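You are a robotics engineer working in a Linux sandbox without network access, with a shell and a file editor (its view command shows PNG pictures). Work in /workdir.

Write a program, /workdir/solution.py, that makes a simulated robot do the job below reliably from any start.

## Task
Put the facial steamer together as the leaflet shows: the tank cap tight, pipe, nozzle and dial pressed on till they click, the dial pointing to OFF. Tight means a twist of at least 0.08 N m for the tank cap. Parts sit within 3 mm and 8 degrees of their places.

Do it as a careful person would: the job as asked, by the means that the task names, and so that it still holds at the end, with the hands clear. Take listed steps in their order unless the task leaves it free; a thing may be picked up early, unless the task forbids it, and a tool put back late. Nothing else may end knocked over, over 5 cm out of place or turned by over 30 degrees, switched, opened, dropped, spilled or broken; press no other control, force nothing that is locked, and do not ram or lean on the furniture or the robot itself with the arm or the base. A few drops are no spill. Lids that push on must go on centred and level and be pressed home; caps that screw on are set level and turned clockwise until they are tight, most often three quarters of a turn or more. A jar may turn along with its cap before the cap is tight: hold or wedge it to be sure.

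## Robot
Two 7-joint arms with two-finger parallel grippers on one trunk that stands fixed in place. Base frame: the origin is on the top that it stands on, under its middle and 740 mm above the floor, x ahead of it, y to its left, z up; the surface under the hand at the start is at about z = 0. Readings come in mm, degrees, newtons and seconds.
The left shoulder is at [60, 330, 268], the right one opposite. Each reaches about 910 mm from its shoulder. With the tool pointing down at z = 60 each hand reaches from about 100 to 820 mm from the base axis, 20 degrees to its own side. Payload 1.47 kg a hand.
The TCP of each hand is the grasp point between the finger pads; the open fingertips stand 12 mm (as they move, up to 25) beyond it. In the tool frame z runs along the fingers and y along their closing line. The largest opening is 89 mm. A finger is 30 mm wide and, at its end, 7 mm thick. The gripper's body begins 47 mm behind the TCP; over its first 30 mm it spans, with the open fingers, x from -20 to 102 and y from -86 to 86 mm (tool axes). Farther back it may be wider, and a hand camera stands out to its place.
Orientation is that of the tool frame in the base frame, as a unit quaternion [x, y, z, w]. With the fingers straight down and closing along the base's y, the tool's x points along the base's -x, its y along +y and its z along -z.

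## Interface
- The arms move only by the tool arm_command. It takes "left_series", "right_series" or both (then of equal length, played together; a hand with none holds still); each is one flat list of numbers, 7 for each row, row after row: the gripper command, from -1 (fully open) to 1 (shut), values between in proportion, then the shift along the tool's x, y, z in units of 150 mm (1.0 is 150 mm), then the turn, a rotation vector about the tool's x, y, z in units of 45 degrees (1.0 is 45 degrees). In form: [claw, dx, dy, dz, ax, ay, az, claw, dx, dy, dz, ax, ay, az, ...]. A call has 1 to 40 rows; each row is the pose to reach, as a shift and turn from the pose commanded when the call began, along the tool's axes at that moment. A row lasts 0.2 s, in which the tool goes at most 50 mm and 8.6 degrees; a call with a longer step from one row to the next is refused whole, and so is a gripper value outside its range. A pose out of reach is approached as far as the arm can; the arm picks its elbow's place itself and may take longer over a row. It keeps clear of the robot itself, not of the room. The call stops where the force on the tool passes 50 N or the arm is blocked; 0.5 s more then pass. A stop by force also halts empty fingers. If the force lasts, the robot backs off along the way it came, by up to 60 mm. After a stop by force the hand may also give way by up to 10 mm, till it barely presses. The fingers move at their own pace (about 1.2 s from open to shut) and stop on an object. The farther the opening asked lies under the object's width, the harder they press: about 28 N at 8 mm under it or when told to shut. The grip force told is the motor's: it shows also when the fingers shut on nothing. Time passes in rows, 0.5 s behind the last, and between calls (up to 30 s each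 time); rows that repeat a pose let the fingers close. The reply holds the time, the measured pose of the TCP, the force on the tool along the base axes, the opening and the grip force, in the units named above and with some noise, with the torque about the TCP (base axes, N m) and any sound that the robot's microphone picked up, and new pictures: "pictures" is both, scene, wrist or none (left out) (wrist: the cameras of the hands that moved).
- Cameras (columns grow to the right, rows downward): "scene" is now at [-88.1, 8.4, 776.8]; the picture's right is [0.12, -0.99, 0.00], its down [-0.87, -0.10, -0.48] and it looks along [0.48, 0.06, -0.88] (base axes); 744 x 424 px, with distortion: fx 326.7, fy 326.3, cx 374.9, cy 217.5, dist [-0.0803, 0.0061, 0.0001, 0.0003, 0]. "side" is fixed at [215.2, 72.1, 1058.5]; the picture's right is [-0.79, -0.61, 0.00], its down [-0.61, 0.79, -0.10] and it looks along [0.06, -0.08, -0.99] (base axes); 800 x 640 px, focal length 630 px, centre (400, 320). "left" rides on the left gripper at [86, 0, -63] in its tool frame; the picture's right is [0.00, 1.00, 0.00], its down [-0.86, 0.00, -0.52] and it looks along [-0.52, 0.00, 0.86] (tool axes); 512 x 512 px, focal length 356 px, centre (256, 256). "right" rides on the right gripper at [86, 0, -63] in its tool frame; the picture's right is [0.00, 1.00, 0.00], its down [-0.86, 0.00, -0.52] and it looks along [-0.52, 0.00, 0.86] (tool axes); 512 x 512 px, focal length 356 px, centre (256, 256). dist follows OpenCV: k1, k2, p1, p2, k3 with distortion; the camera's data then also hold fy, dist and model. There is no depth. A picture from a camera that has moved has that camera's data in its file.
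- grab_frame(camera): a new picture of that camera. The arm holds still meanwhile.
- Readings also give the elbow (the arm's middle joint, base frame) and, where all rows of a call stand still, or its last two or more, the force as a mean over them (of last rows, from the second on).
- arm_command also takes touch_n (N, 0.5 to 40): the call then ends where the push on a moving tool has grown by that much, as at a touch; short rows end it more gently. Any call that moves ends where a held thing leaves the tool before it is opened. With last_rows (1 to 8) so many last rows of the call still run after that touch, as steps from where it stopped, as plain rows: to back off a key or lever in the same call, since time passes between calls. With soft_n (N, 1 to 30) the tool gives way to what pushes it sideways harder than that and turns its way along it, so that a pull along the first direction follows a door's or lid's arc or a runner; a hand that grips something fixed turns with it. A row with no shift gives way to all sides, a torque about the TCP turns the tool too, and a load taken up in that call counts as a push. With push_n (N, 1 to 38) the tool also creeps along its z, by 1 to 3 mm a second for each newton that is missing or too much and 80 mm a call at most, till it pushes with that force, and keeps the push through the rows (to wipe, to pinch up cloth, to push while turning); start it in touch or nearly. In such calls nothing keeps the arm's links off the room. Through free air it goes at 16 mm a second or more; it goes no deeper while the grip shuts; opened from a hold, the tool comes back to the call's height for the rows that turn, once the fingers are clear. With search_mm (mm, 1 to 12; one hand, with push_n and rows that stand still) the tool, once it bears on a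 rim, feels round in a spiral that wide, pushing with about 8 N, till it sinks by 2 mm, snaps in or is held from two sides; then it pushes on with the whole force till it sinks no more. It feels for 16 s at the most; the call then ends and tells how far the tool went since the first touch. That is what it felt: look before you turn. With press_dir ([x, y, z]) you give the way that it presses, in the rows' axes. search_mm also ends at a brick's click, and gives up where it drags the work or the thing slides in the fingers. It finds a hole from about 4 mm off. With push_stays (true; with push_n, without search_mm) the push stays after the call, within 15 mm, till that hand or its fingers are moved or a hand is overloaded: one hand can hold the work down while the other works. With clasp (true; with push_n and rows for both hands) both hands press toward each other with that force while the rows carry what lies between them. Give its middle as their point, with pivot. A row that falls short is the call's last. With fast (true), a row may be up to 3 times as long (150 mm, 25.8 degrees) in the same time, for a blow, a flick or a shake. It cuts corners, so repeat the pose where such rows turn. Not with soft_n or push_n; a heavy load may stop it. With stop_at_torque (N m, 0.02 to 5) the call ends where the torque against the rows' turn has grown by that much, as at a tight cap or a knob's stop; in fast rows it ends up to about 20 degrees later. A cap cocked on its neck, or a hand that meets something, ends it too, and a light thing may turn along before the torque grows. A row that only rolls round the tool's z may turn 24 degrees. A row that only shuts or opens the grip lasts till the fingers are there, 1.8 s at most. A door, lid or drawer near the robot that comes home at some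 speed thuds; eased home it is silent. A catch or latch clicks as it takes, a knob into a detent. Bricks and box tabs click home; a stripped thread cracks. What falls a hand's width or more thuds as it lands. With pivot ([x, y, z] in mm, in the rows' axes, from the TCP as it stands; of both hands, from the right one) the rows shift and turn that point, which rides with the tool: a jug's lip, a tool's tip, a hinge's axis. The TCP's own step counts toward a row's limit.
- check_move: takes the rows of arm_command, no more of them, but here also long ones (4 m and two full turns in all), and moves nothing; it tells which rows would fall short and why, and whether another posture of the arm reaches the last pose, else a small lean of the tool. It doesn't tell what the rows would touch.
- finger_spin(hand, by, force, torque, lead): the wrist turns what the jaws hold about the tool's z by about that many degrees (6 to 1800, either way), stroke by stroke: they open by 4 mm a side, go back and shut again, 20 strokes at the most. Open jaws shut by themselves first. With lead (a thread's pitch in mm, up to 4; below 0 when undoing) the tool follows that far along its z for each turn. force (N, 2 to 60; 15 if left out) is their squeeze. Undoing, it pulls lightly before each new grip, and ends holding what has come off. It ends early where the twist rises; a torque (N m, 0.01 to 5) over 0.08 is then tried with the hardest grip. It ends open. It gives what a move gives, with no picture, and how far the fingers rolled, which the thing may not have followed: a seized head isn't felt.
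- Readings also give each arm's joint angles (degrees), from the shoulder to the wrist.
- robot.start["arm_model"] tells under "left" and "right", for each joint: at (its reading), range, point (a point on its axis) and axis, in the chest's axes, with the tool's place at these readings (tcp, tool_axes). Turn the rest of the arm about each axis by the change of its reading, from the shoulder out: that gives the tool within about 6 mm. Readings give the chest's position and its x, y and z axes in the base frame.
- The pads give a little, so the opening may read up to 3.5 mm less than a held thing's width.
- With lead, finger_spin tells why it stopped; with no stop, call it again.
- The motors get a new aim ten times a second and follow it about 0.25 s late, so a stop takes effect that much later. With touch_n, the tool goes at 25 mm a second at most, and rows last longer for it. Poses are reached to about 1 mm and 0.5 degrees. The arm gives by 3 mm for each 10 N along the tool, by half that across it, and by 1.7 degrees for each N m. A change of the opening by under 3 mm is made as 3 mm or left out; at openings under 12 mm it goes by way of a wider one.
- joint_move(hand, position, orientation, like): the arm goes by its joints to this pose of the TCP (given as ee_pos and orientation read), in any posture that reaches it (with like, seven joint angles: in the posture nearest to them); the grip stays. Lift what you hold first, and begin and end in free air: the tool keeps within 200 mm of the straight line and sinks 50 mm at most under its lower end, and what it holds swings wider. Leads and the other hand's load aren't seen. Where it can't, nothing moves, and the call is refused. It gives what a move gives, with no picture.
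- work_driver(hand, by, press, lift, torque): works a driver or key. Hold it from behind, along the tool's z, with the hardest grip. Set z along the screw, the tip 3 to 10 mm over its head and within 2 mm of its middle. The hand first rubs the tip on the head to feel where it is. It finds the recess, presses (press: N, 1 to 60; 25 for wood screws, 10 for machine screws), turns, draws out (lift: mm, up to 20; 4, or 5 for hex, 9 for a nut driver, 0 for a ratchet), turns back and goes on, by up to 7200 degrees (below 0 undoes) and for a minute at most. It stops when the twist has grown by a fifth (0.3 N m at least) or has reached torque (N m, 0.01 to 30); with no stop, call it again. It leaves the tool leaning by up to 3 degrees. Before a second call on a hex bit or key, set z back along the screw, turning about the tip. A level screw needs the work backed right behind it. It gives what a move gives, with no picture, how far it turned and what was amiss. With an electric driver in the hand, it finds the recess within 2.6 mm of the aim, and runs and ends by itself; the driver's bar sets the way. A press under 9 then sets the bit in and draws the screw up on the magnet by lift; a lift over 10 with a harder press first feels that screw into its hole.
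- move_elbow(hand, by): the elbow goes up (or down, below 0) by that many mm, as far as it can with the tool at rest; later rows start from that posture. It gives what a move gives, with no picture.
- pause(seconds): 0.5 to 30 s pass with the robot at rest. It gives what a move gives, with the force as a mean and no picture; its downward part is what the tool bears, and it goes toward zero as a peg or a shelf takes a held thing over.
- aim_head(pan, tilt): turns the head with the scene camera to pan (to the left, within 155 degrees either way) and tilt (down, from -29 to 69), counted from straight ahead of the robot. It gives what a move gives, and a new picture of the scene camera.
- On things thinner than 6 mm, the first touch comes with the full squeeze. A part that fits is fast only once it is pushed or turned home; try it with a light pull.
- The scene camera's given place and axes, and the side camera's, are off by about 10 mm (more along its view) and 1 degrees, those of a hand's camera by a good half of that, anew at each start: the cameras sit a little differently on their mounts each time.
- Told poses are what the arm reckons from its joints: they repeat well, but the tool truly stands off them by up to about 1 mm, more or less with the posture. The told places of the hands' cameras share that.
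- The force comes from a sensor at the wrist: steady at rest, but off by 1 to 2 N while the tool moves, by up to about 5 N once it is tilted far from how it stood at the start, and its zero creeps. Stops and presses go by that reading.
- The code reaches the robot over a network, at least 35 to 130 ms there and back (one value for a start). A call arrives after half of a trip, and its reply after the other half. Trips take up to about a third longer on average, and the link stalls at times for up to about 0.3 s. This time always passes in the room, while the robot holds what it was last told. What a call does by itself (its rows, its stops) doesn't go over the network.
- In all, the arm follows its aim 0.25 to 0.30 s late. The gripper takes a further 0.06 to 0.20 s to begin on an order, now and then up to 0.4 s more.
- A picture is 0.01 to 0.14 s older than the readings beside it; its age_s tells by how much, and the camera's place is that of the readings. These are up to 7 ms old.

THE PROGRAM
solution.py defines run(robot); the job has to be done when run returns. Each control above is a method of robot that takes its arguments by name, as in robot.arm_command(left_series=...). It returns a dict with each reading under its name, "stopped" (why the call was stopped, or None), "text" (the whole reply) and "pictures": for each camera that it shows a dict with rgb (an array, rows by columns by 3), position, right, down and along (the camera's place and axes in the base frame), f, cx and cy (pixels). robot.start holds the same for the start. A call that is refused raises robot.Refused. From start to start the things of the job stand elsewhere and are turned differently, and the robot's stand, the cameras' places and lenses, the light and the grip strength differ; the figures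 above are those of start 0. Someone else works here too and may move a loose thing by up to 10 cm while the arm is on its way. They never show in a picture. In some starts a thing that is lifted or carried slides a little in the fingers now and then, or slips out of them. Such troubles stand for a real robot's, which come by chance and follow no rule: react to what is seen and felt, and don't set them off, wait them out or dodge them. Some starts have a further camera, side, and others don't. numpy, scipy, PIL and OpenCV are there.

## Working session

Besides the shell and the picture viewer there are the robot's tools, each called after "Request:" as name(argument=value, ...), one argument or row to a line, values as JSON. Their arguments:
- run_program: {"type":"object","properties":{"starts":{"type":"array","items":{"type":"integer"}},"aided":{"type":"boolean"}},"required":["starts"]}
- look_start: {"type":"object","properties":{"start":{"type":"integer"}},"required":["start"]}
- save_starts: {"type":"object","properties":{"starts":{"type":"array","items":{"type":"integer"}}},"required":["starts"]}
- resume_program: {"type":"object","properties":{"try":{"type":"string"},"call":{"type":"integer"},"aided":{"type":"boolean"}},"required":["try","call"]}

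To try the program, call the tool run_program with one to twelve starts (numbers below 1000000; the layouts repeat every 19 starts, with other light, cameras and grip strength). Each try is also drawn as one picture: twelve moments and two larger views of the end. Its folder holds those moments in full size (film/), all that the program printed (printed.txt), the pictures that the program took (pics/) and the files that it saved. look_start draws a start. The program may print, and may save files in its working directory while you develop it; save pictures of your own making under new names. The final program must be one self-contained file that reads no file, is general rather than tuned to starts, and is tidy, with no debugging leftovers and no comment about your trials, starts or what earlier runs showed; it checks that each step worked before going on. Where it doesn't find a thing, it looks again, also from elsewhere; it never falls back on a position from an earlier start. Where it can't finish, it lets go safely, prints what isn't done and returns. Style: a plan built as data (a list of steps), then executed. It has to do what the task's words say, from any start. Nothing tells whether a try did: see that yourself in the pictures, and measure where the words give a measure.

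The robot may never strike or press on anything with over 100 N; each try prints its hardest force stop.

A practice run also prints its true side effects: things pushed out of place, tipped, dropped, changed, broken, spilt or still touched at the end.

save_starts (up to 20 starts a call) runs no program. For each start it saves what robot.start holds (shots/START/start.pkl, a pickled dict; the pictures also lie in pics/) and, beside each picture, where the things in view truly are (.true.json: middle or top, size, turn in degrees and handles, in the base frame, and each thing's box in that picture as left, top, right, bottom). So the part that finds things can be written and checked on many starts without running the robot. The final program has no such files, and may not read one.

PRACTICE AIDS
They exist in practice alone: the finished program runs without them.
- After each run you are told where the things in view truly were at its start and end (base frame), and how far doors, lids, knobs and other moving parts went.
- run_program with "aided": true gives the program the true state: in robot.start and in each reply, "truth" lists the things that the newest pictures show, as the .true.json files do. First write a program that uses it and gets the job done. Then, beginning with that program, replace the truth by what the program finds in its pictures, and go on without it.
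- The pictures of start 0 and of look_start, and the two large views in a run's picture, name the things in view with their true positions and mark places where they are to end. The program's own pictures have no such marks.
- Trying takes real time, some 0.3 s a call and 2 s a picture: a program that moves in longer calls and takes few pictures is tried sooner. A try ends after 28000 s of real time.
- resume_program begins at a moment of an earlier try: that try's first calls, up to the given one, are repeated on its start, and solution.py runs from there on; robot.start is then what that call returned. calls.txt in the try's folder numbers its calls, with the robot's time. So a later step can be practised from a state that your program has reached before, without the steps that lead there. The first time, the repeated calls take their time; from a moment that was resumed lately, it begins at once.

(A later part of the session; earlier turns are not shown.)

```bash
cd /workdir && cat src/c_vision.py src/d_hand.py
```

```text
# ----------------------------------------------------------------------------
# Seeing: a thing's edges are projected into a picture and compared with it
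# ----------------------------------------------------------------------------

CHANNELS = np.array([(0.33, 0.33, 0.33), (1.5, -2.1, 0.6), (0.3, 0.9, -1.2)], np.float32)  # light, red, yellow
HUES = {"yellow": (0, 0, 1), "green": (0, -1, 0), "blue": (0, -0.5, -0.85), "pink": (0, 1, 0),
        "dark": (-1, 0, 0), "grey": (0, 0, -1)}     # how the channels differ from those of what is round it
SHADES = {"yellow": (0.09, 0.94), "green": (-0.86, 0.29), "blue": (-0.22, -0.52), "pink": (0.47, 0.08),
          "dark": (0, 0), "white": (0, 0)}          # red and yellow as shares of the light
CLEAR_EDGE = 0.035  # the change per pixel, as a share of the brightness
DIRECTIONS = 16
SCAN_POINTS = 70


def told_camera(picture):
    camera = np.eye(4)
    camera[:3, :3] = Rotation.from_matrix(np.c_[picture["right"], picture["down"], picture["along"]]).as_matrix()
    camera[:3, 3] = picture["position"]
    return camera


class View:
    """A picture without distortion or colour cast, the pose of its camera, and the scene of the hand that bears it."""

    def __init__(self, picture, camera, white=1.0, own=()):
        self.camera, self.eye, self.own = camera, camera[:3, 3], list(own)
        self.focal = np.array([picture["f"], picture.get("fy", picture["f"])])
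        self.centre = np.array([picture["cx"], picture["cy"]]) - 0.5
        rgb = (np.asarray(picture["rgb"]) / white).astype(np.float32)
        if "dist" in picture:
            lens = np.eye(3)
            lens[:2] = np.c_[np.diag(self.focal), self.centre]
            rgb = cv2.undistort(rgb, lens, np.asarray(picture["dist"], float))
        self.colours = cv2.GaussianBlur(rgb @ CHANNELS.T, (0, 0), 0.6)
        self.size = np.array(rgb.shape[1::-1])

    def depth(self, points):
        return (points - self.eye) @ self.camera[:3, 2]

    def scale(self, point):
        """The size of a pixel at this point."""
        return max(float(self.depth(point)), 60.0) / self.focal[0]

    def project(self, points):
        local = (points - self.eye) @ self.camera[:3, :3]
        return local[..., :2] / np.maximum(local[..., 2:], 1.0) * self.focal + self.centre

    def rays(self, pixels):
        return np.c_[(pixels - self.centre) / self.focal, np.ones(len(pixels))] @ self.camera[:3, :3].T

    def shows(self, pixels, margin=4):
        return ((pixels >= margin) & (pixels < self.size - margin)).all(axis=-1)

    def sample(self, pixels):
        at = [pixels[..., 1], pixels[..., 0]]
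        return np.stack([map_coordinates(self.colours[..., k], at, order=1, mode="nearest") for k in range(3)], -1)

    def colour(self, points):
        """The usual colour in each group of points."""
        return np.median(self.sample(self.project(points)), axis=-2)

    def tinted(self, points, tint):
        colour, shade = self.colour(points), np.array(SHADES[tint])
        off = np.linalg.norm(colour[..., 1:] / (colour[..., :1] + 5) - shade, axis=-1)
        return off < 0.25 + 0.35 * np.linalg.norm(shade)


@dataclass
class Outline:
    """The edges of a thing that a view should show."""
    points: np.ndarray      # in the thing's frame
    normals: np.ndarray     # in the picture, away from the side that has the hue
    hues: np.ndarray        # the colour that falls off along the normal; zero where it is not known
    rim: np.ndarray         # whether the edge parts two solids, or one from the background
    trust: np.ndarray
    shown: float            # the share of its edges that are neither hidden nor outside the picture


def outline(view, model, where, others=(), spacing=4.0):
    """The outline of a model at a pose, behind the other things of a scene, with a point every few pixels."""
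    scene, step = placed(model, where), spacing * view.scale(where[:3, 3])
    others = [item for item in others if all(item[0] is not solid for solid, _ in model)]
    pieces = []
    for solid, frame in scene:
        along, direction = solid.lines(apply(inverse(frame), view.eye), step)
        pieces.append((apply(frame, along), apply(frame, along + 0.1 * direction),
                       np.full(len(along), solid.trust), np.full(len(along), solid.smooth)))
    points, ahead, trust, smooth = map(np.concatenate, zip(*pieces))
    pixels, depth = view.project(points), view.depth(points)
    normals = (view.project(ahead) - pixels)[:, ::-1] * (1, -1)
    normals /= np.linalg.norm(normals, axis=1, keepdims=True) + 1e-9
    depths, tints = (found.reshape(3, -1) for found in
                     cast(scene, view.eye, view.rays(np.vstack([pixels, pixels - normals, pixels + normals]))))
    rim, hues, flip = tints[1] != tints[2], np.zeros((len(points), 3)), np.zeros(len(points), bool)
    facing = (depths[0] > depth - 1.0) & (rim | ~smooth)
    keep = facing & view.shows(pixels) & (cast(others, view.eye, view.rays(pixels))[0] > depth - 1.0)
    for tint, hue in reversed(HUES.items()):
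        tinted = rim & (tints[1:] == tint).any(axis=0)
        hues[tinted], flip[tinted] = hue, tints[2, tinted] == tint
    normals[flip] *= -1
    return Outline(apply(inverse(where), points[keep]), normals[keep], hues[keep], rim[keep], trust[keep],
                   keep.sum() / max(facing.sum(), 1))


def edge_strength(fall, hues):
    """How strongly a fall of colour across an edge speaks for it."""
    plain = np.linalg.norm(fall, axis=-1)
    return np.where(hues.any(axis=-1), np.maximum(0.15 * plain + (fall * hues).sum(axis=-1), 0), plain)


def find_edges(view, shape, where, reach):
    """For each point of an outline, how far along its normal the picture has an edge, and how clear it is."""
    pixels = view.project(apply(where, shape.points))
    steps = np.arange(-reach - 1.5, reach + 1.6, 0.5)
    across = pixels[:, None] + steps[:, None] * shape.normals[:, None]
    along = shape.normals[:, None, ::-1] * (1, -1)
    profile = sum(view.sample(across + shift * along) for shift in (-1.2, 0, 1.2)) / 3
    fall = (profile[:, :-4] - profile[:, 4:]) / (2 * profile[..., :1].mean(axis=1, keepdims=True) + 40)
    beyond = profile[:, -3:].mean(axis=1, keepdims=True)
    fall[..., 1:] -= fall[..., :1] * beyond[..., 1:] / (beyond[..., :1] + 5)  # a shadow changes no hue
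    strength = edge_strength(fall, shape.hues[:, None])
    before, middle, after = strength[:, :-2], strength[:, 1:-1], strength[:, 2:]
    peaks = np.where((middle >= before) & (middle > after), middle, 0)
    pick = np.arange(len(pixels)), (peaks * np.exp(-(steps[3:-3] / reach) ** 2)).argmax(axis=1)
    bend = np.minimum(before[pick] - 2 * middle[pick] + after[pick], -1e-9)
    offsets = steps[3:-3][pick[1]] + np.clip(0.25 * (before[pick] - after[pick]) / bend, -0.25, 0.25)
    return offsets, np.tanh(peaks[pick] / CLEAR_EDGE) ** 2


class Match:
    """The edges that one view shows of a thing, as lines on which the points of its outline should lie."""

    def __init__(self, view, model, where, others=(), reach=3.0):
        self.view, self.shape = view, outline(view, model, where, [*others, *view.own])
        offsets, clearness = find_edges(view, self.shape, where, reach)
        self.lines = self.across(where) + offsets
        self.weights = clearness * self.shape.trust * np.where(self.shape.rim, 1.0, 0.5)
        self.hits = clearness * (np.abs(offsets) < 0.7 + 0.3 / self.shape.trust / view.scale(where[:3, 3]))

    def across(self, where):
        return (self.view.project(apply(where, self.shape.points)) * self.shape.normals).sum(axis=1)

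    def misfit(self, where, scatter):
        """Residuals in units of their scatter, with the far ones played down."""
        error = (self.across(where) - self.lines) / scatter
        return np.sqrt(self.weights * np.log1p(error ** 2)) * np.sign(error)

    def support(self):
        """The share of the outline, and of its rim above all, that has a clear edge close by."""
        counts = self.shape.trust * np.where(self.shape.rim, 1.0, 0.15)
        return float(counts @ self.hits / (counts.sum() + 1e-6))

    def evidence(self):
        """Grows with each edge that is found and falls with each that is not; tells look-alikes apart."""
        return float(self.shape.trust @ (self.hits - 0.4))


@dataclass
class Sighting:
    pose: np.ndarray
    support: float
    shown: float
    evidence: float


def nudged(where, change):
    """The pose after a shift and a turn about its origin, both along the base axes."""
    return pose(where[:3, 3] + change[:3], change[3:]) @ pose(-where[:3, 3]) @ where


def refine(views, model, guess, others, slack, reach=4.0):
    """The pose near guess that fits the views best; slack tells how unsure each of its six measures is."""
    slack = np.array(slack, float)
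    spread = np.diag(slack)[:, slack > 0]
    change, where = np.zeros(spread.shape[1]), guess

    def residuals(trial, matches, scatter):
        moved = nudged(guess, spread @ trial)
        return np.concatenate([match.misfit(moved, scatter) for match in matches] + [trial])

    for pixels in (reach, reach, (reach + 2) / 2, 2.0):
        matches = [Match(view, model, where, others, pixels) for view in views]
        change = least_squares(residuals, change, args=(matches, pixels / 4), max_nfev=8).x
        where = nudged(guess, spread @ change)
    matches = [Match(view, model, where, others) for view in views]
    shown = np.array([match.shape.shown for match in matches])
    support = shown @ [match.support() for match in matches] / (shown.sum() + 1e-6)
    return Sighting(where, float(support), float(shown.max()), sum(match.evidence() for match in matches))


class EdgeMaps:
    """A shrunken picture's answer to edges of each direction and hue that lie within a pixel of each place."""

    def __init__(self, view, shrink):
        self.view, self.shrink = view, shrink
        small = cv2.resize(view.colours, None, fx=1 / shrink, fy=1 / shrink, interpolation=cv2.INTER_AREA)
        light = np.maximum(small[..., :1], 0) + 20
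        relative = np.dstack([np.log(light), small[..., 1:] / light])
        self.slopes = [cv2.Sobel(relative, cv2.CV_32F, *order, scale=1 / 8) for order in ((1, 0), (0, 1))]
        self.maps = {}

    def answer(self, hue, direction):
        if (hue, direction) not in self.maps:
            cos, sin, _ = heading(direction * 360 / DIRECTIONS).astype(np.float32)
            (x, y), colour = self.slopes, np.array(hue, np.float32)
            along = sin * x - cos * y
            strength = (edge_strength(-cos * x - sin * y, colour)
                        - (edge_strength(along, colour) + edge_strength(-along, colour)) / 2)
            answer = cv2.dilate(np.tanh(np.maximum(strength, 0) / (2 * CLEAR_EDGE)), np.ones((3, 3)))
            self.maps[hue, direction] = np.pad(answer, 1)
        return self.maps[hue, direction]

    def score(self, shape, rest, spots):
        """The mean answer to a sample of the outline's points, with the thing on each of the spots."""
        counts = np.cumsum(np.sqrt(shape.trust) * np.where(shape.rim, 1.0, 0.3))
        sample = np.searchsorted(counts, (np.arange(SCAN_POINTS) + 0.5) / SCAN_POINTS * counts[-1])
        limit = np.array(self.slopes[0].shape[1::-1]) + 1
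        pixels = self.view.project(apply(rest, shape.points[sample])[:, None] + spots)
        cells = np.clip((pixels + 0.5) / self.shrink + 1, 0, limit).astype(int)
        total = sum(self.answer(tuple(hue), round(bearing(normal) * DIRECTIONS / 360) % DIRECTIONS)[at[:, 1], at[:, 0]]
                    for at, normal, hue in zip(cells, shape.normals[sample], shape.hues[sample]))
        return total / SCAN_POINTS * shape.shown


def turns(rest, sweep, step, arm):
    """A rest turned through a sweep of yaws, so finely that a point at arm's length moves by little over a step."""
    count = max(1, math.ceil(sweep / math.degrees(1.5 * step / arm)))
    return [spun(sweep * ((k + 0.5) / count - 0.5)) @ rest for k in range(count)]


def scan(view, thing, rests, spots, step, count=3):
    """The few likeliest poses of a thing that has one of the rests on one of the spots."""
    spots = spots[view.shows(view.project(spots)) & (view.depth(spots) > 60)]
    if not len(spots):
        return []
    scale = view.scale(np.median(spots, axis=0))
    maps = EdgeMaps(view, max(1.0, step / scale / 2))
    spacing = max(3.0, (thing.radius + thing.height / 3) / scale / 6)
    tiles = np.unique(spots[:, :2] // (0.3 * scale * view.focal[0]), axis=0, return_inverse=True)[1].ravel()
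    scores = np.zeros((len(rests), len(spots)))
    for tile, (row, rest) in product(range(tiles.max() + 1), enumerate(rests)):
        members = tiles == tile
        shape = outline(view, thing.model, shifted(rest, spots[members].mean(axis=0)), spacing=spacing)
        if shape.shown > 0.4:
            scores[row, members] = maps.score(shape, rest, spots[members])
    found = []
    while len(found) < count and scores.max() > 0.25:
        row, column = np.unravel_index(scores.argmax(), scores.shape)
        found.append(shifted(rests[row], spots[column]))
        similar = [alike(rests[row], rest, math.inf, 40) for rest in rests]
        scores[np.ix_(similar, np.linalg.norm(spots - spots[column], axis=1) < 4 * step)] = 0
    return found


def solve_mount(shots, mount):
    """Where a camera sits on its wrist, from views of the body at rest.

    Each shot holds a view, the wrist's pose and the body's pose as that view alone gave it.
    Returns the mount, the body's pose and the least support that any view gives them.
    """
    spread = np.array([8, 8, 8, 0.8, 0.8, 0.8, 50, 50, 20])
    views, wrists, poses = zip(*shots)
    last = poses[-1]

    def unpack(change):
        x, y, yaw = (change * spread)[6:]
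        return (mount @ pose(*(change * spread)[:6].reshape(2, 3)),
                upright(last[0, 3] + x, last[1, 3] + y, 0, bearing(last[:, 0]) + yaw))

    def seen_as(change):
        seat, body = unpack(change)
        return [view.camera @ inverse(wrist @ seat) @ body for view, wrist in zip(views, wrists)]

    def residuals(change, matches, scatter):
        return np.concatenate([m.misfit(where, scatter) for m, where in zip(matches, seen_as(change))] + [change])

    change = np.zeros(len(spread))
    for pixels, scatter in ((3, 8.0), (4, 1.0), (2, 0.5), (2, 0.4)):
        matches = [Match(view, BODY.model, where, reach=pixels) for view, where in zip(views, poses)]
        change = least_squares(residuals, change, args=(matches, scatter), max_nfev=15).x
        poses = seen_as(change)
    return (*unpack(change), min(Match(view, BODY.model, where).support() for view, where in zip(views, poses)))


def read_mark(view, dial):
    """The dial's pose, turned so that the dark line on its top lies along its -x; None if the line is not plain."""
    top = dial @ pose(UP * DIAL.height)
    rim = apply(top, circle(DIAL.radius - 2, 0, 4)[0])
    rays = rim - view.eye
    steep = -rays[:, 2] > 0.5 * np.linalg.norm(rays, axis=1)
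    if not (steep & view.shows(view.project(rim)) & (cast(view.own, view.eye, rays)[0] > 0.99)).all():
        return None

    def levels(frame, points):
        return np.log(np.maximum(view.sample(view.project(apply(frame, points))) @ (1.0, 0.4, 0.0), 0) + 10)

    angles, radii, offsets = np.arange(0, 360, 2.0), np.arange(2.5, 9.6, 0.5), np.arange(-3, 3.1, 0.25)
    round_top = levels(top, [[-heading(angle) * radius for radius in radii[3:]] for angle in angles]).mean(axis=1)
    dip = np.minimum(np.roll(round_top, 14), np.roll(round_top, -14)) - round_top
    if dip.max() < 0.12:
        return None
    yaw = angles[dip.argmax()]
    strip = levels(top @ spun(yaw), [[(-radius, -offset, 0) for offset in offsets] for radius in radii])
    dark = np.linspace(strip[:, 0], strip[:, -1], len(offsets)).T - strip
    weights = np.maximum(dark - dark.max(axis=1, keepdims=True) / 3, 1e-6)
    slope = np.polyfit(radii, weights @ offsets / weights.sum(axis=1), 1)[0]
    return dial @ spun(yaw + math.degrees(math.atan(slope)))


# ----------------------------------------------------------------------------
# A hand
# ----------------------------------------------------------------------------

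class Trouble(Exception):
    """Something went otherwise than planned."""


POINTING_DOWN = tipped(180)
CAMERA = np.array([86.0, 0.0, -63.0])   # roughly, in the tool frame; enough to aim it
SHOULDER_HEIGHT, WRIST_LENGTH, WRIST_OFFSET = 268.0, 247.0, 76.0
WRIST_LIMIT = 165.0
ROW_SHIFT, ROW_TURN = 40.0, 8.0
GIVE_DOWN, GIVE_ASIDE, BEND = 0.5, 0.3, 0.22  # mm for each newton: along a push, across it, and outward under it


def yaw_of(tool):
    return bearing(tool[:, 1]) - 90.0


@dataclass(eq=False)
class Load:
    """A part in the fingers."""
    part: Thing
    pose: np.ndarray    # in the tool frame
    width: float


class Hand:
    def __init__(self, robot, side):
        self.robot, self.side = robot, side
        self.outward = 1 if side == "left" else -1
        self.base = np.array([60.0, 330.0 * self.outward, 0.0])
        self.mount = None       # the camera's pose on the wrist
        self.white = 1.0        # the camera's colour cast
        self.calibrated = False
        self.load = None
        self.clicked = False    # whether a click was heard since it last took something
        self.read(robot.start)
        self.aim, self.opening = self.tool, self.width  # as last commanded

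    def read(self, reply):
        side = self.side
        turn = Rotation.from_quat(reply[f"{side}_orientation"]).as_rotvec(degrees=True)
        self.tool = pose(reply[f"{side}_ee_pos"], turn)
        self.elbow = np.array(reply[f"{side}_elbow"], float)
        self.force = np.array(reply.get(f"{side}_mean force", reply[f"{side}_force"]), float)
        self.torque = np.array(reply[f"{side}_ft_torque"], float)
        self.width = reply[f"{side}_width"]
        self.last_joint = reply[f"{side}_joint angles"][-1] * self.outward
        self.stopped = reply.get("stopped")
        self.clicked |= any(line.startswith("heard") and ("snap" in line or "click" in line)
                            for line in reply.get("text", "").splitlines())

    # The shape of the arm

    def polar(self, tool):
        """A pose as bearing and distance from the arm's base, height, wrist angle and lean."""
        offset = tool[:3, 3] - self.base
        lean = turn_of(inverse(spun(yaw_of(tool)) @ POINTING_DOWN) @ tool)
        return np.array([bearing(offset), math.hypot(*offset[:2]), offset[2], self.wrist_angle(tool), *lean])

    def from_polar(self, angle, radius, height, wrist=0.0, *lean):
        spot = self.base + heading(angle) * radius + UP * height
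        return upright(*spot, angle + 180 + wrist) @ POINTING_DOWN @ pose(turn=lean or (0, 0, 0))

    def wrist_angle(self, tool):
        """Zero with the camera on the side away from the arm's base, in the middle of the wrist's range."""
        return wrap(yaw_of(tool) - bearing(tool[:3, 3] - self.base) - 180)

    def stretch(self, tool):
        """How far the wrist is from the shoulder at this pose."""
        x, y, z = apply(inverse(tool), self.base + UP * SHOULDER_HEIGHT)
        return math.hypot(math.hypot(x, y) - WRIST_OFFSET, z + WRIST_LENGTH)

    def limbs(self):
        """The arm as lines, each with the radius that it fills round it."""
        shoulder = self.base + UP * SHOULDER_HEIGHT
        camera, wrist = apply(self.tool, [CAMERA, (0, 0, -WRIST_LENGTH)])
        return [(self.base, shoulder, 70), (shoulder, self.elbow, 80), (self.elbow, wrist, 80),
                (wrist, self.tool[:3, 3], 70), (wrist, camera, 50)]

    def route(self, start, goal, shift=ROW_SHIFT, turn=ROW_TURN):
        """Poses on an arc round the arm's base, along which the wrist stays within its range."""
        first = self.polar(start)
        if start is self.aim:
            first[3] = self.last_joint + wrap(first[3] - self.last_joint)
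        change = self.polar(goal) - first
        if abs(wrap(change[3])) < 10:
            change[3] = wrap(change[3])
        length = math.hypot(math.radians(change[0]) * (first[1] + max(change[1], 0)), *change[1:3])
        angle = abs(change[0] + change[3]) + np.linalg.norm(change[4:])
        count = math.ceil(max(length / shift, angle / turn, 1))
        return [self.from_polar(*(first + change * (k + 1) / count)) for k in range(count)]

    def overlooking(self, point, height, wrist):
        """The pose at this height from which the camera sees a point, clear of the fingers and what they hold."""
        yaw = bearing(point - self.base) + 180 + wrist
        back = (height - CAMERA[2] - point[2]) * (0.2 if self.load else 0.55) - CAMERA[0]
        return upright(*(point - heading(yaw) * back)[:2], height, yaw) @ POINTING_DOWN

    def hang(self):
        """How far the hand or its load may reach below the TCP."""
        if self.load is None:
            return 35.0
        return max(35.0, np.linalg.norm(apply(self.load.pose, self.load.part.skin), axis=1).max())

    def carried(self):
        """The pose of its load."""
        return self.tool @ self.load.pose

    # Moves

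    def series(self, poses):
        claw = float(np.clip(1 - 2 * self.opening / FULL_OPENING, -1, 1))
        steps = [inverse(self.aim) @ where for where in poses]
        return {f"{self.side}_series": [float(value) for step in steps
                                        for value in (claw, *step[:3, 3] / 150, *turn_of(step) / 45)]}

    def path(self, *stops):
        """A few poses along the routes from stop to stop."""
        return [where for start, goal in zip((self.aim, *stops), stops) for where in self.route(start, goal, 150, 45)]

    def reaches(self, path):
        try:
            return "fall short" not in self.robot.check_move(**self.series(path))["text"]
        except self.robot.Refused:
            return False

    def play(self, poses, **options):
        """Runs rows through these poses, and keeps track of the commanded pose, which the robot does not tell."""
        reply = self.robot.arm_command(**self.series(poses), **options)
        self.read(reply)
        goal = poses[-1]
        if "push_n" in options:
            self.aim = raised(goal, self.tool[2, 3] - GIVE_DOWN * self.force[2] - goal[2, 3])
        elif goal is not self.aim:
            on_goal = alike(goal, self.tool, 1.5, 1.5) and not self.stopped
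            self.aim = shifted(goal, 0.3 * (self.tool - goal)[:3, 3]) if on_goal else self.tool
        if self.load and abs(self.width - self.load.width) > 4:
            name, self.load = self.load.part.name, None
            raise Trouble(f"the {name} left the fingers")
        return reply

    def rest(self, seconds):
        """Waits in free air, and takes the pose that the hand then has for the commanded one."""
        self.read(self.robot.pause(seconds=seconds))
        self.aim = self.tool

    def move(self, goal, within=3.0):
        for _ in range(3):
            poses = self.route(self.aim, goal) + [goal]
            for first in range(0, len(poses), 20):
                self.play(poses[first:first + 20])
                if self.stopped:
                    raise Trouble(f"the {self.side} hand was stopped on its way")
            if alike(goal, self.tool, within, 1.5):
                return
        if not alike(goal, self.tool, max(within, 3), 2):
            raise Trouble(f"the {self.side} hand fell short")

    def rise(self, height):
        if self.tool[2, 3] < height - 3:
            self.move(raised(self.tool, height - self.tool[2, 3]), within=12)

    def feel(self, drop, force=4.0, shift=1.5):
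        """Goes straight down by at most drop, or up if that is below 0; tells whether a touch ended it."""
        count = int(np.clip(math.ceil(abs(drop) / shift), 1, 40))
        self.play([raised(self.aim, -drop * (k + 1) / count) for k in range(count)], touch_n=force)
        return bool(self.stopped)

    def lower(self, goal, within=3.0):
        """Lines up over a goal, and comes down on it so gently that a thing in the way is felt."""
        drop = max(self.aim[2, 3] - goal[2, 3], 0)
        if not alike(raised(goal, drop), self.tool, 0.7, 0.7):
            self.move(raised(goal, drop))
        if self.feel(self.aim[2, 3] - goal[2, 3], force=7, shift=5) and self.tool[2, 3] > goal[2, 3] + 2:
            raise Trouble(f"the {self.side} hand met something on its way down")
        if not alike(goal, self.tool, within, 1.5):
            self.move(goal, within)

    def set_opening(self, opening):
        self.opening = opening
        self.play([self.aim] * 3)

    def let_go(self):
        self.load = None
        self.set_opening(min(self.width + FINGER_ROOM, FULL_OPENING))

    def push(self, force, line=None):
        """Presses straight down. The arm bends outward under the load; given a pose, it is kept over that."""
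        aside = np.zeros(3)
        if line is not None and self.force[2] > 3:
            outward = heading(bearing(self.tool[:3, 3] - self.base))
            aside = (line - self.tool)[:3, 3] + GIVE_ASIDE * self.force - BEND * (force - self.force[2]) * outward
        poses = [shifted(self.aim, aside * LEVEL * min((k + 1) / 3, 1)) for k in range(7)]
        self.play(poses, push_n=force, press_dir=[float(value) for value in -UP @ self.aim[:3, :3]])

    def look(self):
        picture = self.play([self.aim], pictures="wrist")["pictures"][self.side]
        self.wrist = told_camera(picture)
        self.wrist[:3, 3] = self.tool[:3, 3]
        if self.mount is None:
            self.mount = inverse(self.wrist) @ told_camera(picture)
        own = placed(fingers(self.width), self.tool)
        if self.load:
            own += placed(self.load.part.model, self.carried())
        return View(picture, self.wrist @ self.mount, self.white, own)
```

```bash
cd /workdir && cat src/e_bench.py src/f_find.py
```

```text
# ----------------------------------------------------------------------------
# The bench: what is known of the things on it, and how the hands get about
# ----------------------------------------------------------------------------

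LOOKOUT = 295.0         # the greatest height of the TCP
HEAD_POLE = ((10, 0, 0), (10, 0, 800), 60)
BACK_SLOPE = 35.0       # what stands behind the work, such as the leaflet, may lean away no more than this
BACK_WALL = 650.0
HAND_HULL = skin_of(HAND_BODY + fingers(40), 35.0)


class Bench:
    def __init__(self, robot):
        self.robot = robot
        self.hands = [Hand(robot, side) for side in ("left", "right")]
        self.hand = self.hands[0]   # the one at work; the other is parked
        self.body = None
        self.back = None            # the x up to which the table is taken to be free
        self.trays = []
        self.loose = {}             # part: its pose in the base frame
        self.mounted = {}           # part: its pose in the body's frame

    # What stands where

    def assembly(self, parts):
        """The model of these mounted parts, in the body's frame."""
        return [item for part in parts for item in placed(part.model, self.mounted[part])]

    def scene(self, *without):
        scene = placed(BODY.model + self.assembly(part for part in self.mounted if part not in without), self.body)
        scene += [item for tray in self.trays for item in placed(TRAY_SOLIDS, tray)]
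        return scene + [item for part, where in self.loose.items() if part not in without
                        for item in placed(part.model, where)]

    def top(self, parts):
        return max((self.mounted[part][2, 3] + part.height for part in parts), default=0.0)

    def grounded(self, spots):
        """The spots, each at the height of what is under it."""
        for tray in self.trays:
            spots[(np.abs(apply(inverse(tray), spots)[:, :2]) < (118, 88)).all(axis=1), 2] = TRAY_FLOOR
        spots[(np.abs(apply(inverse(self.body), spots)[:, :2]) < (85, 62)).all(axis=1), 2] = DECK
        return spots

    def missing(self):
        held = self.hand.load and self.hand.load.part
        return [part for part in PARTS if part not in (*self.loose, *self.mounted, held)]

    # Getting about

    def leeway(self, tool):
        """How far the hand at work would be from the rest of the robot and from what stands behind the work."""
        points = apply(tool, HAND_HULL)
        other = self.hands[self.hand is self.hands[0]]
        limbs = [HEAD_POLE, (self.hand.base, self.hand.base + UP * SHOULDER_HEIGHT, 55)]
        limbs += [(start, end, radius + 30) for start, end, radius in other.limbs()]
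        back = max([self.back] + [apply(where, part.skin)[:, 0].max() + 40 for part, where in self.loose.items()])
        cos, sin, _ = heading(BACK_SLOPE)
        return min(((back - points[:, 0]) * cos + points[:, 2] * sin).min(), BACK_WALL - points[:, 0].max(),
                   *(distance(points, start, end) - radius for start, end, radius in limbs))

    def above(self, tool):
        """The pose over this one at which the hand and its load clear all parts."""
        clear = max(TRAY_FLOOR + PIPE.height, self.top(self.mounted) + 8) + 20 + self.hand.hang()
        return raised(tool, max(min(clear, LOOKOUT) - tool[2, 3], 0))

    def can_reach(self, goal):
        """Whether the hand at work gets to a pose by way of the heights."""
        hand = self.hand
        path = hand.path(self.above(hand.tool), self.above(goal), goal)
        least = min(self.leeway(hand.tool) - 5, 0)
        return all(self.leeway(tool) > least for tool in path) and hand.reaches(path)

    def fly(self, goal):
        """Up, across, and no farther down than is clear of all parts."""
        self.hand.rise(self.above(self.hand.tool)[2, 3])
        self.hand.move(self.above(goal))

    def park(self, hand):
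        """Takes a hand high up and well to its side of the body, ahead of its own base."""
        aside = 0 if self.body is None else 400 + (self.body[1, 3] - hand.base[1]) * hand.outward
        angle = math.degrees(math.asin(np.clip(aside / 320, 0.05, 0.85)))
        spot = hand.from_polar(angle * hand.outward, 320, LOOKOUT)
        if not alike(spot, hand.tool, 30, 10):
            hand.move(raised(hand.tool, LOOKOUT - hand.tool[2, 3]), within=12)
            hand.opening = 40.0
            hand.move(spot)

    def hands_for(self, *points):
        """Sets each hand to work in turn that sees truly and is near enough to all points, the nearest first."""
        able = [self.hand] if self.hand.load else [hand for hand in self.hands if hand.calibrated]
        ways = {hand: np.array([span(point, hand.base) for point in points]) for hand in able}
        for hand in sorted(able, key=lambda hand: (ways[hand] ** 4).sum()):
            if ways[hand].max() < 620:
                yield self.use(hand)

    def use(self, hand):
        if hand is not self.hand:
            self.park(self.hand)
            self.hand = hand
            hand.rest(0.5)
        return hand

    def overlook(self, point, height, wrist=0.0):
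        """A view of a point, from as near this height and wrist angle as can be; None if no hand gets there."""
        for hand in self.hands_for(point):
            approach, scene = Approach(self, hand_skin(FULL_OPENING) + UP * (hand.hang() - 10), wrist), self.scene()
            options = []
            for z, angle in product(np.arange(height, LOOKOUT + 1, 30), range(-160, 161, 20)):
                tool = hand.overlooking(point, z, angle)
                eye = apply(tool, CAMERA)
                hidden = cast(scene, eye, np.array([point - eye]))[0][0] < 0.85
                options.append(((z - height) / 25 + 8 * hidden + ((angle - wrist) / 50) ** 2, tool))
            goal = approach.cheapest(options)
            if goal is not None:
                hand.opening = hand.opening if hand.load else 70.0
                self.fly(goal)
                if hand.tool[2, 3] > goal[2, 3] + 5:
                    hand.lower(goal)
                return hand.look()
        return None


class Approach:
    """Rates poses of the hand at work among the things round it."""

    def __init__(self, bench, skin, wrist=0.0, without=()):
        self.bench, self.hand, self.skin, self.wrist = bench, bench.hand, skin, wrist
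        self.relief = Relief(bench.scene(*without))
        self.reached = {}

    def cost(self, tool):
        wrist, stretch = self.hand.wrist_angle(tool), self.hand.stretch(tool)
        if abs(wrist) > WRIST_LIMIT or not 100 < stretch < 640:
            return math.inf
        room = self.relief.room(apply(tool, self.skin))
        leeway = room and self.bench.leeway(tool)
        if leeway <= 0:
            return math.inf
        blind = self.relief.room(apply(tool, segment(CAMERA, np.array([40.0, 0, -15]), 4)[0])) < 10
        return (60 / room + 4 * blind + 0.2 * (180 - tilt_of(tool)) + ((wrist - self.wrist) / 80) ** 2
                + (max(50 - leeway, 0) / 25) ** 2 + (max(135 - stretch, 0) / 15) ** 2)

    def in_reach(self, tool):
        key = tuple(np.round(tool, 2).ravel())
        if key not in self.reached:
            self.reached[key] = self.bench.can_reach(tool)
        return self.reached[key]

    def cheapest(self, options, tries=30):
        """Of poses, each with a cost of its own, the one in reach that costs least in all; None if there is none."""
        rated = [(own + self.cost(tool), tool) for own, tool in options]
        return next((tool for tool in ranked(rated, tries) if self.in_reach(tool)), None)


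def ranked(options, count):
    """The cheapest of options that come each behind its cost."""
    return [option for cost, option in sorted(options, key=lambda item: item[0])[:count] if cost < math.inf]


# ----------------------------------------------------------------------------
# Finding the body, and setting the cameras true by it
# ----------------------------------------------------------------------------

ASTRAY = 130.0                          # how far from its last place a thing is looked for first
CLEAR, SURE, LIKELY = 0.75, 0.6, 0.48   # the support that needs no second look, that finds, and that confirms a thing
HEAD_AIMS = ((0, 63), (0, 63), (-30, 63), (30, 63), (0, 45))
WORK_AREA = (280, -60)
CALIBRATION_VIEWS = (  # the TCP's height, the wrist's angle, and how far to the side of the body the camera looks
    (175, -80, 35), (175, 80, -35), (130, 0, 45), (130, 0, -45))


def best(sightings, support, shown=0.55):
    """The sighting with the most evidence, of those with enough support that show enough of the thing."""
    return max((s for s in sightings if s.support >= support and s.shown >= shown),
               key=lambda s: s.evidence, default=None)


def on_table(where):
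    return upright(*where[:2, 3], 0, bearing(where[:, 0]))


def scan_body(bench, view, reach, sweep, lifts=(0,), slack=(8, 8, 1, 0, 0, 5)):
    """The body within reach and sweep of its last pose; where the camera is not yet true it may seem lifted."""
    thing = Thing("assembly", BODY.model + bench.assembly(bench.mounted), 60, BODY.height)
    rests = [rest for lift in lifts for rest in turns(upright(0, 0, lift, bearing(bench.body[:, 0])), sweep, 3, 72)]
    guesses = scan(view, thing, rests, patch(bench.body[:3, 3], reach, BODY.grain), BODY.grain)
    return best([refine([view], thing.model, guess, [], slack, 6) for guess in guesses], SURE, 0.4)


def see_body(bench, view):
    """Brings the body's pose up to date; tells whether the hand can go on as planned."""
    last = on_table(bench.body)
    found = refine([view], BODY.model + bench.assembly(bench.mounted), last, [], (2, 2, 0.2, 0, 0, 2), 6)
    if found.shown < 0.15:
        return True
    found = best([found], LIKELY, 0) or scan_body(bench, view, 20, 20)
    if found is None:
        refind_body(bench)
        return False
    bench.body = found.pose
    return alike(last, found.pose, 4, 4)


def refind_body(bench):
    for height, wrist in ((230, 0), (LOOKOUT, 0), (LOOKOUT, 80), (LOOKOUT, -80)):
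        view = bench.overlook(bench.body[:3, 3] + UP * DECK, height, wrist)
        found = view and scan_body(bench, view, ASTRAY + 20, 120)
        if found:
            bench.body = found.pose
            return
    raise Trouble("the body is not to be seen")


def shot_of_body(bench, height, wrist, aside, reach, sweep):
    """One of the shots that solve_mount takes; None if the hand does not get there or does not see the body."""
    hand = bench.hand
    goals = [hand.overlooking(bench.body[:3, 3] + UP * DECK, height + rise, wrist) @ pose((0, aside, 0))
             for rise in (0, 40) if height + rise <= LOOKOUT]
    goal = next((goal for goal in goals if bench.leeway(goal) > 0 and hand.reaches(hand.path(goal))), None)
    if goal is None:
        return None
    hand.opening = FULL_OPENING
    hand.move(goal)
    view = hand.look()
    found = scan_body(bench, view, reach, sweep, (-12, 0, 12), (10, 10, 10, 1, 1, 5))
    if found is None:
        return None
    bench.body = on_table(found.pose)
    hand.white = hand.white * colour_cast(view, found.pose)
    return view, hand.wrist, found.pose


def colour_cast(view, body):
    """The colour that the body's white deck has in a view."""
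    colour = np.linalg.solve(CHANNELS, view.colour(apply(body, patch((0, 0), 60, 5) + UP * DECK)))
    return colour / colour.mean()


def calibrate(bench, hand):
    """Finds how a hand's camera sits on its wrist, from views of the body all round."""
    bench.use(hand)
    for wrist in (0, 0, 60, -60):
        hand.rise(LOOKOUT)
        shots = [shot_of_body(bench, LOOKOUT, wrist, 0, ASTRAY + 20, 90)]
        if shots[0]:
            shots += [shot_of_body(bench, *view, 30, 16) for view in CALIBRATION_VIEWS]
        shots = [shot for shot in shots if shot]
        if len(shots) >= 4:
            mount, body, support = solve_mount(shots, hand.mount)
            if support > SURE:
                hand.mount, hand.calibrated, bench.body = mount, True, body
                return


def body_guesses(bench):
    """Poses at which the head camera makes out the body, the likeliest of each picture first."""
    spots = patch(WORK_AREA, 420, 5)
    spots = spots[np.abs(spots[:, 0] - WORK_AREA[0]) < 200]
    for pan, tilt in HEAD_AIMS:
        picture = bench.robot.aim_head(pan=pan, tilt=tilt)["pictures"]["scene"]
        view = View(picture, told_camera(picture))
        sightings = [refine([view], BODY.model, guess, [], (20, 20, 10, 0, 0, 10))
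                     for guess in scan(view, BODY, turns(ORIGIN, 360, 9, 110), spots, 5)]
        yield from ranked([(-s.support, on_table(s.pose)) for s in sightings if s.support > LIKELY], 2)
        park_both(bench)


def park_both(bench, _=None):
    for hand in bench.hands:
        bench.park(hand)


def find_body(bench, _):
    """Finds the body, and sets the camera of each hand that is near enough to work on it."""
    for guess in body_guesses(bench):
        bench.body, bench.back = guess, guess[0, 3] + 135
        park_both(bench)
        near = [hand for hand in bench.hands if span(guess[:, 3], hand.base) < 510]
        for hand in near:
            calibrate(bench, hand)
        if any(hand.calibrated for hand in near):
            return
    raise Trouble("the body is not to be seen")


# ----------------------------------------------------------------------------
# Finding the loose things
# ----------------------------------------------------------------------------

CROSS = np.array([(0, 0, 0), (3, 0, 0), (-3, 0, 0), (0, 3, 0), (0, -3, 0)])


def scan_tray(bench, view, centre):
    guesses = scan(view, TRAY, turns(ORIGIN, TRAY.period, TRAY.grain, 110), patch(centre, 200, TRAY.grain), TRAY.grain)
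    found = best([refine([view], TRAY.model, guess, placed(BODY.model, bench.body), (20, 20, 0, 0, 0, 10), 6)
                  for guess in guesses if gap(guess, bench.body) > 120], LIKELY)
    if found:
        bench.trays = [tray for tray in bench.trays if gap(tray, found.pose) > 150] + [found.pose]
    return found


def fit_part(bench, views, part, guess):
    """The part's pose near a guess; it has no support where the colour is wrong or another part stands."""
    fallen = 20 < tilt_of(guess) < 160
    slack = (5, 5, 3, 6, 6, 15) if fallen else (5, 5, 2 * (len(views) > 1), 0, 0, 20 if part.period else 0)
    found = refine(views, part.model, guess, bench.scene(), slack)
    middle = apply(found.pose, part.middle)
    taken = any(span(middle, apply(where, other.middle)) < 0.7 * (part.radius + other.radius)
                for other, where in bench.loose.items() if other is not part)
    if taken or not any(view.tinted(middle + CROSS, part.tint) for view in views):
        found.support = 0.0
    return found


def scan_part(bench, view, part, centre, reach, falls=()):
    """Sightings of a part within reach of a point, upright or fallen in one of these ways."""
    guesses = []
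    for tilt, roll in ((0, 0), *falls):
        rest, step = part.resting(tilt, roll), part.grain * (1.4 if tilt % 180 else 1)
        spots = bench.grounded(patch(centre, reach, step))
        spots = spots[view.tinted(spots[:, None] + apply(rest, part.middle) + CROSS, part.tint)]
        rests = turns(rest, 360, step, part.height / 2) if tilt % 180 else turns(rest, part.period, step, 24)
        guesses += scan(view, part, rests, spots, step)
    return [fit_part(bench, [view], part, guess) for guess in guesses]


def study(bench, part, guesses):
    """Tries guesses at one place, and their reverses, against views from three sides; tells whether one holds."""
    middle = apply(guesses[0], part.middle)
    views = [view for wrist in (-80, 0, 80) if (view := bench.overlook(middle, 150, wrist))]
    guesses = guesses + [guess @ pose(2 * part.middle, (180, 0, 0)) for guess in guesses]
    found = views and best([fit_part(bench, views, part, guess) for guess in guesses], LIKELY)
    if found:
        note(bench, views[-1], part, fit_part(bench, views, part, found.pose).pose)
    return bool(found)


def note(bench, view, part, where):
    """Records a loose part's pose. The dial keeps the yaw that it had until its mark is read anew."""
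    if part is DIAL and tilt_of(where) < 20:
        where = upright(*where[:3, 3], bearing(bench.loose.get(DIAL, where)[:, 0]))
        marked = read_mark(view, where)
        where = where if marked is None else marked
    bench.loose[part] = where


def track(bench, view, part):
    """Brings a loose part's pose up to date; tells whether it is found, or is out of the view's sight."""
    last = bench.loose[part]
    there = fit_part(bench, [view], part, last)
    if there.shown < 0.5 or (tilt_of(last) > 20 and there.support > LIKELY):
        return True
    found = (best([there], SURE, 0) or best([there] + scan_part(bench, view, part, last[:3, 3], 12), LIKELY, 0.5)
             or best(scan_part(bench, view, part, last[:3, 3], ASTRAY), SURE))
    if found:
        note(bench, view, part, found.pose)
    return found is not None


def track_round(bench, view, part):
    """Tracks a part and its neighbours; tells whether all stand where they stood. Forgets the part if it is gone."""
    known = {other: where for other, where in bench.loose.items() if gap(where, bench.loose[part]) < 200}
    if part not in [other for other in PARTS if other in known and track(bench, view, other)]:
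        del bench.loose[part]
        return False
    stayed = all(alike(where, bench.loose[other], 5, 12 if other is part else 360) for other, where in known.items())
    if not stayed and part in bench.loose:
        scan_tray(bench, view, bench.loose[part][:3, 3])
    return stayed


def find_parts(bench, _):
    """Looks for a tray on either side of the body and for the parts in them, and then for any part still missing."""
    places = [bench.body[:3, 3] * LEVEL + (0, side * 290, 0) for side in (-bench.hand.outward, bench.hand.outward)]
    for wrist, place in product((0, 80, -80), reversed(places)):
        view = bench.overlook(place, LOOKOUT, wrist) if bench.missing() else None
        tray = view and scan_tray(bench, view, place)
        view = tray and bench.overlook(tray.pose[:3, 3], 220, wrist)
        for part in bench.missing() if view else ():
            neutral = not any(SHADES[part.tint])
            found = best(scan_part(bench, view, part, tray.pose[:3, 3], 140), CLEAR if neutral else SURE)
            if found:
                note(bench, view, part, found.pose)
    for part in bench.missing():
        hunt(bench, part)


def hunt(bench, part):
    """Looks all over the table for a part that may have fallen, first under the hand."""
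    here = bench.hand.tool[:3, 3] * LEVEL
    grid = [np.array([x, bench.body[1, 3] + y, 0]) for x in (170, 400) for y in range(-460, 700, 230)]
    seat = SEATS[part]
    for wrist, point in product((0, 90, -90), [here] + sorted(grid, key=lambda point: span(point, here))):
        view = bench.overlook(point, LOOKOUT, wrist)
        if view is None:
            continue
        sightings = scan_part(bench, view, part, point, 220, part.falls)
        sightings += [fit_part(bench, [view], part, bench.body @ seat.pose(foot))
                      for foot in np.arange(seat.foot, seat.mouth + 1, 4.0)]
        guesses = ranked([(-s.support, s.pose) for s in sightings if s.support > LIKELY and s.shown > 0.4], 6)
        while guesses:
            first = apply(guesses[0], part.middle)
            near = [span(apply(guess, part.middle), first) < 30 for guess in guesses]
            if study(bench, part, list(compress(guesses, near))):
                return
            guesses = list(compress(guesses, np.logical_not(near)))
    raise Trouble(f"the {part.name} is not to be seen")
```

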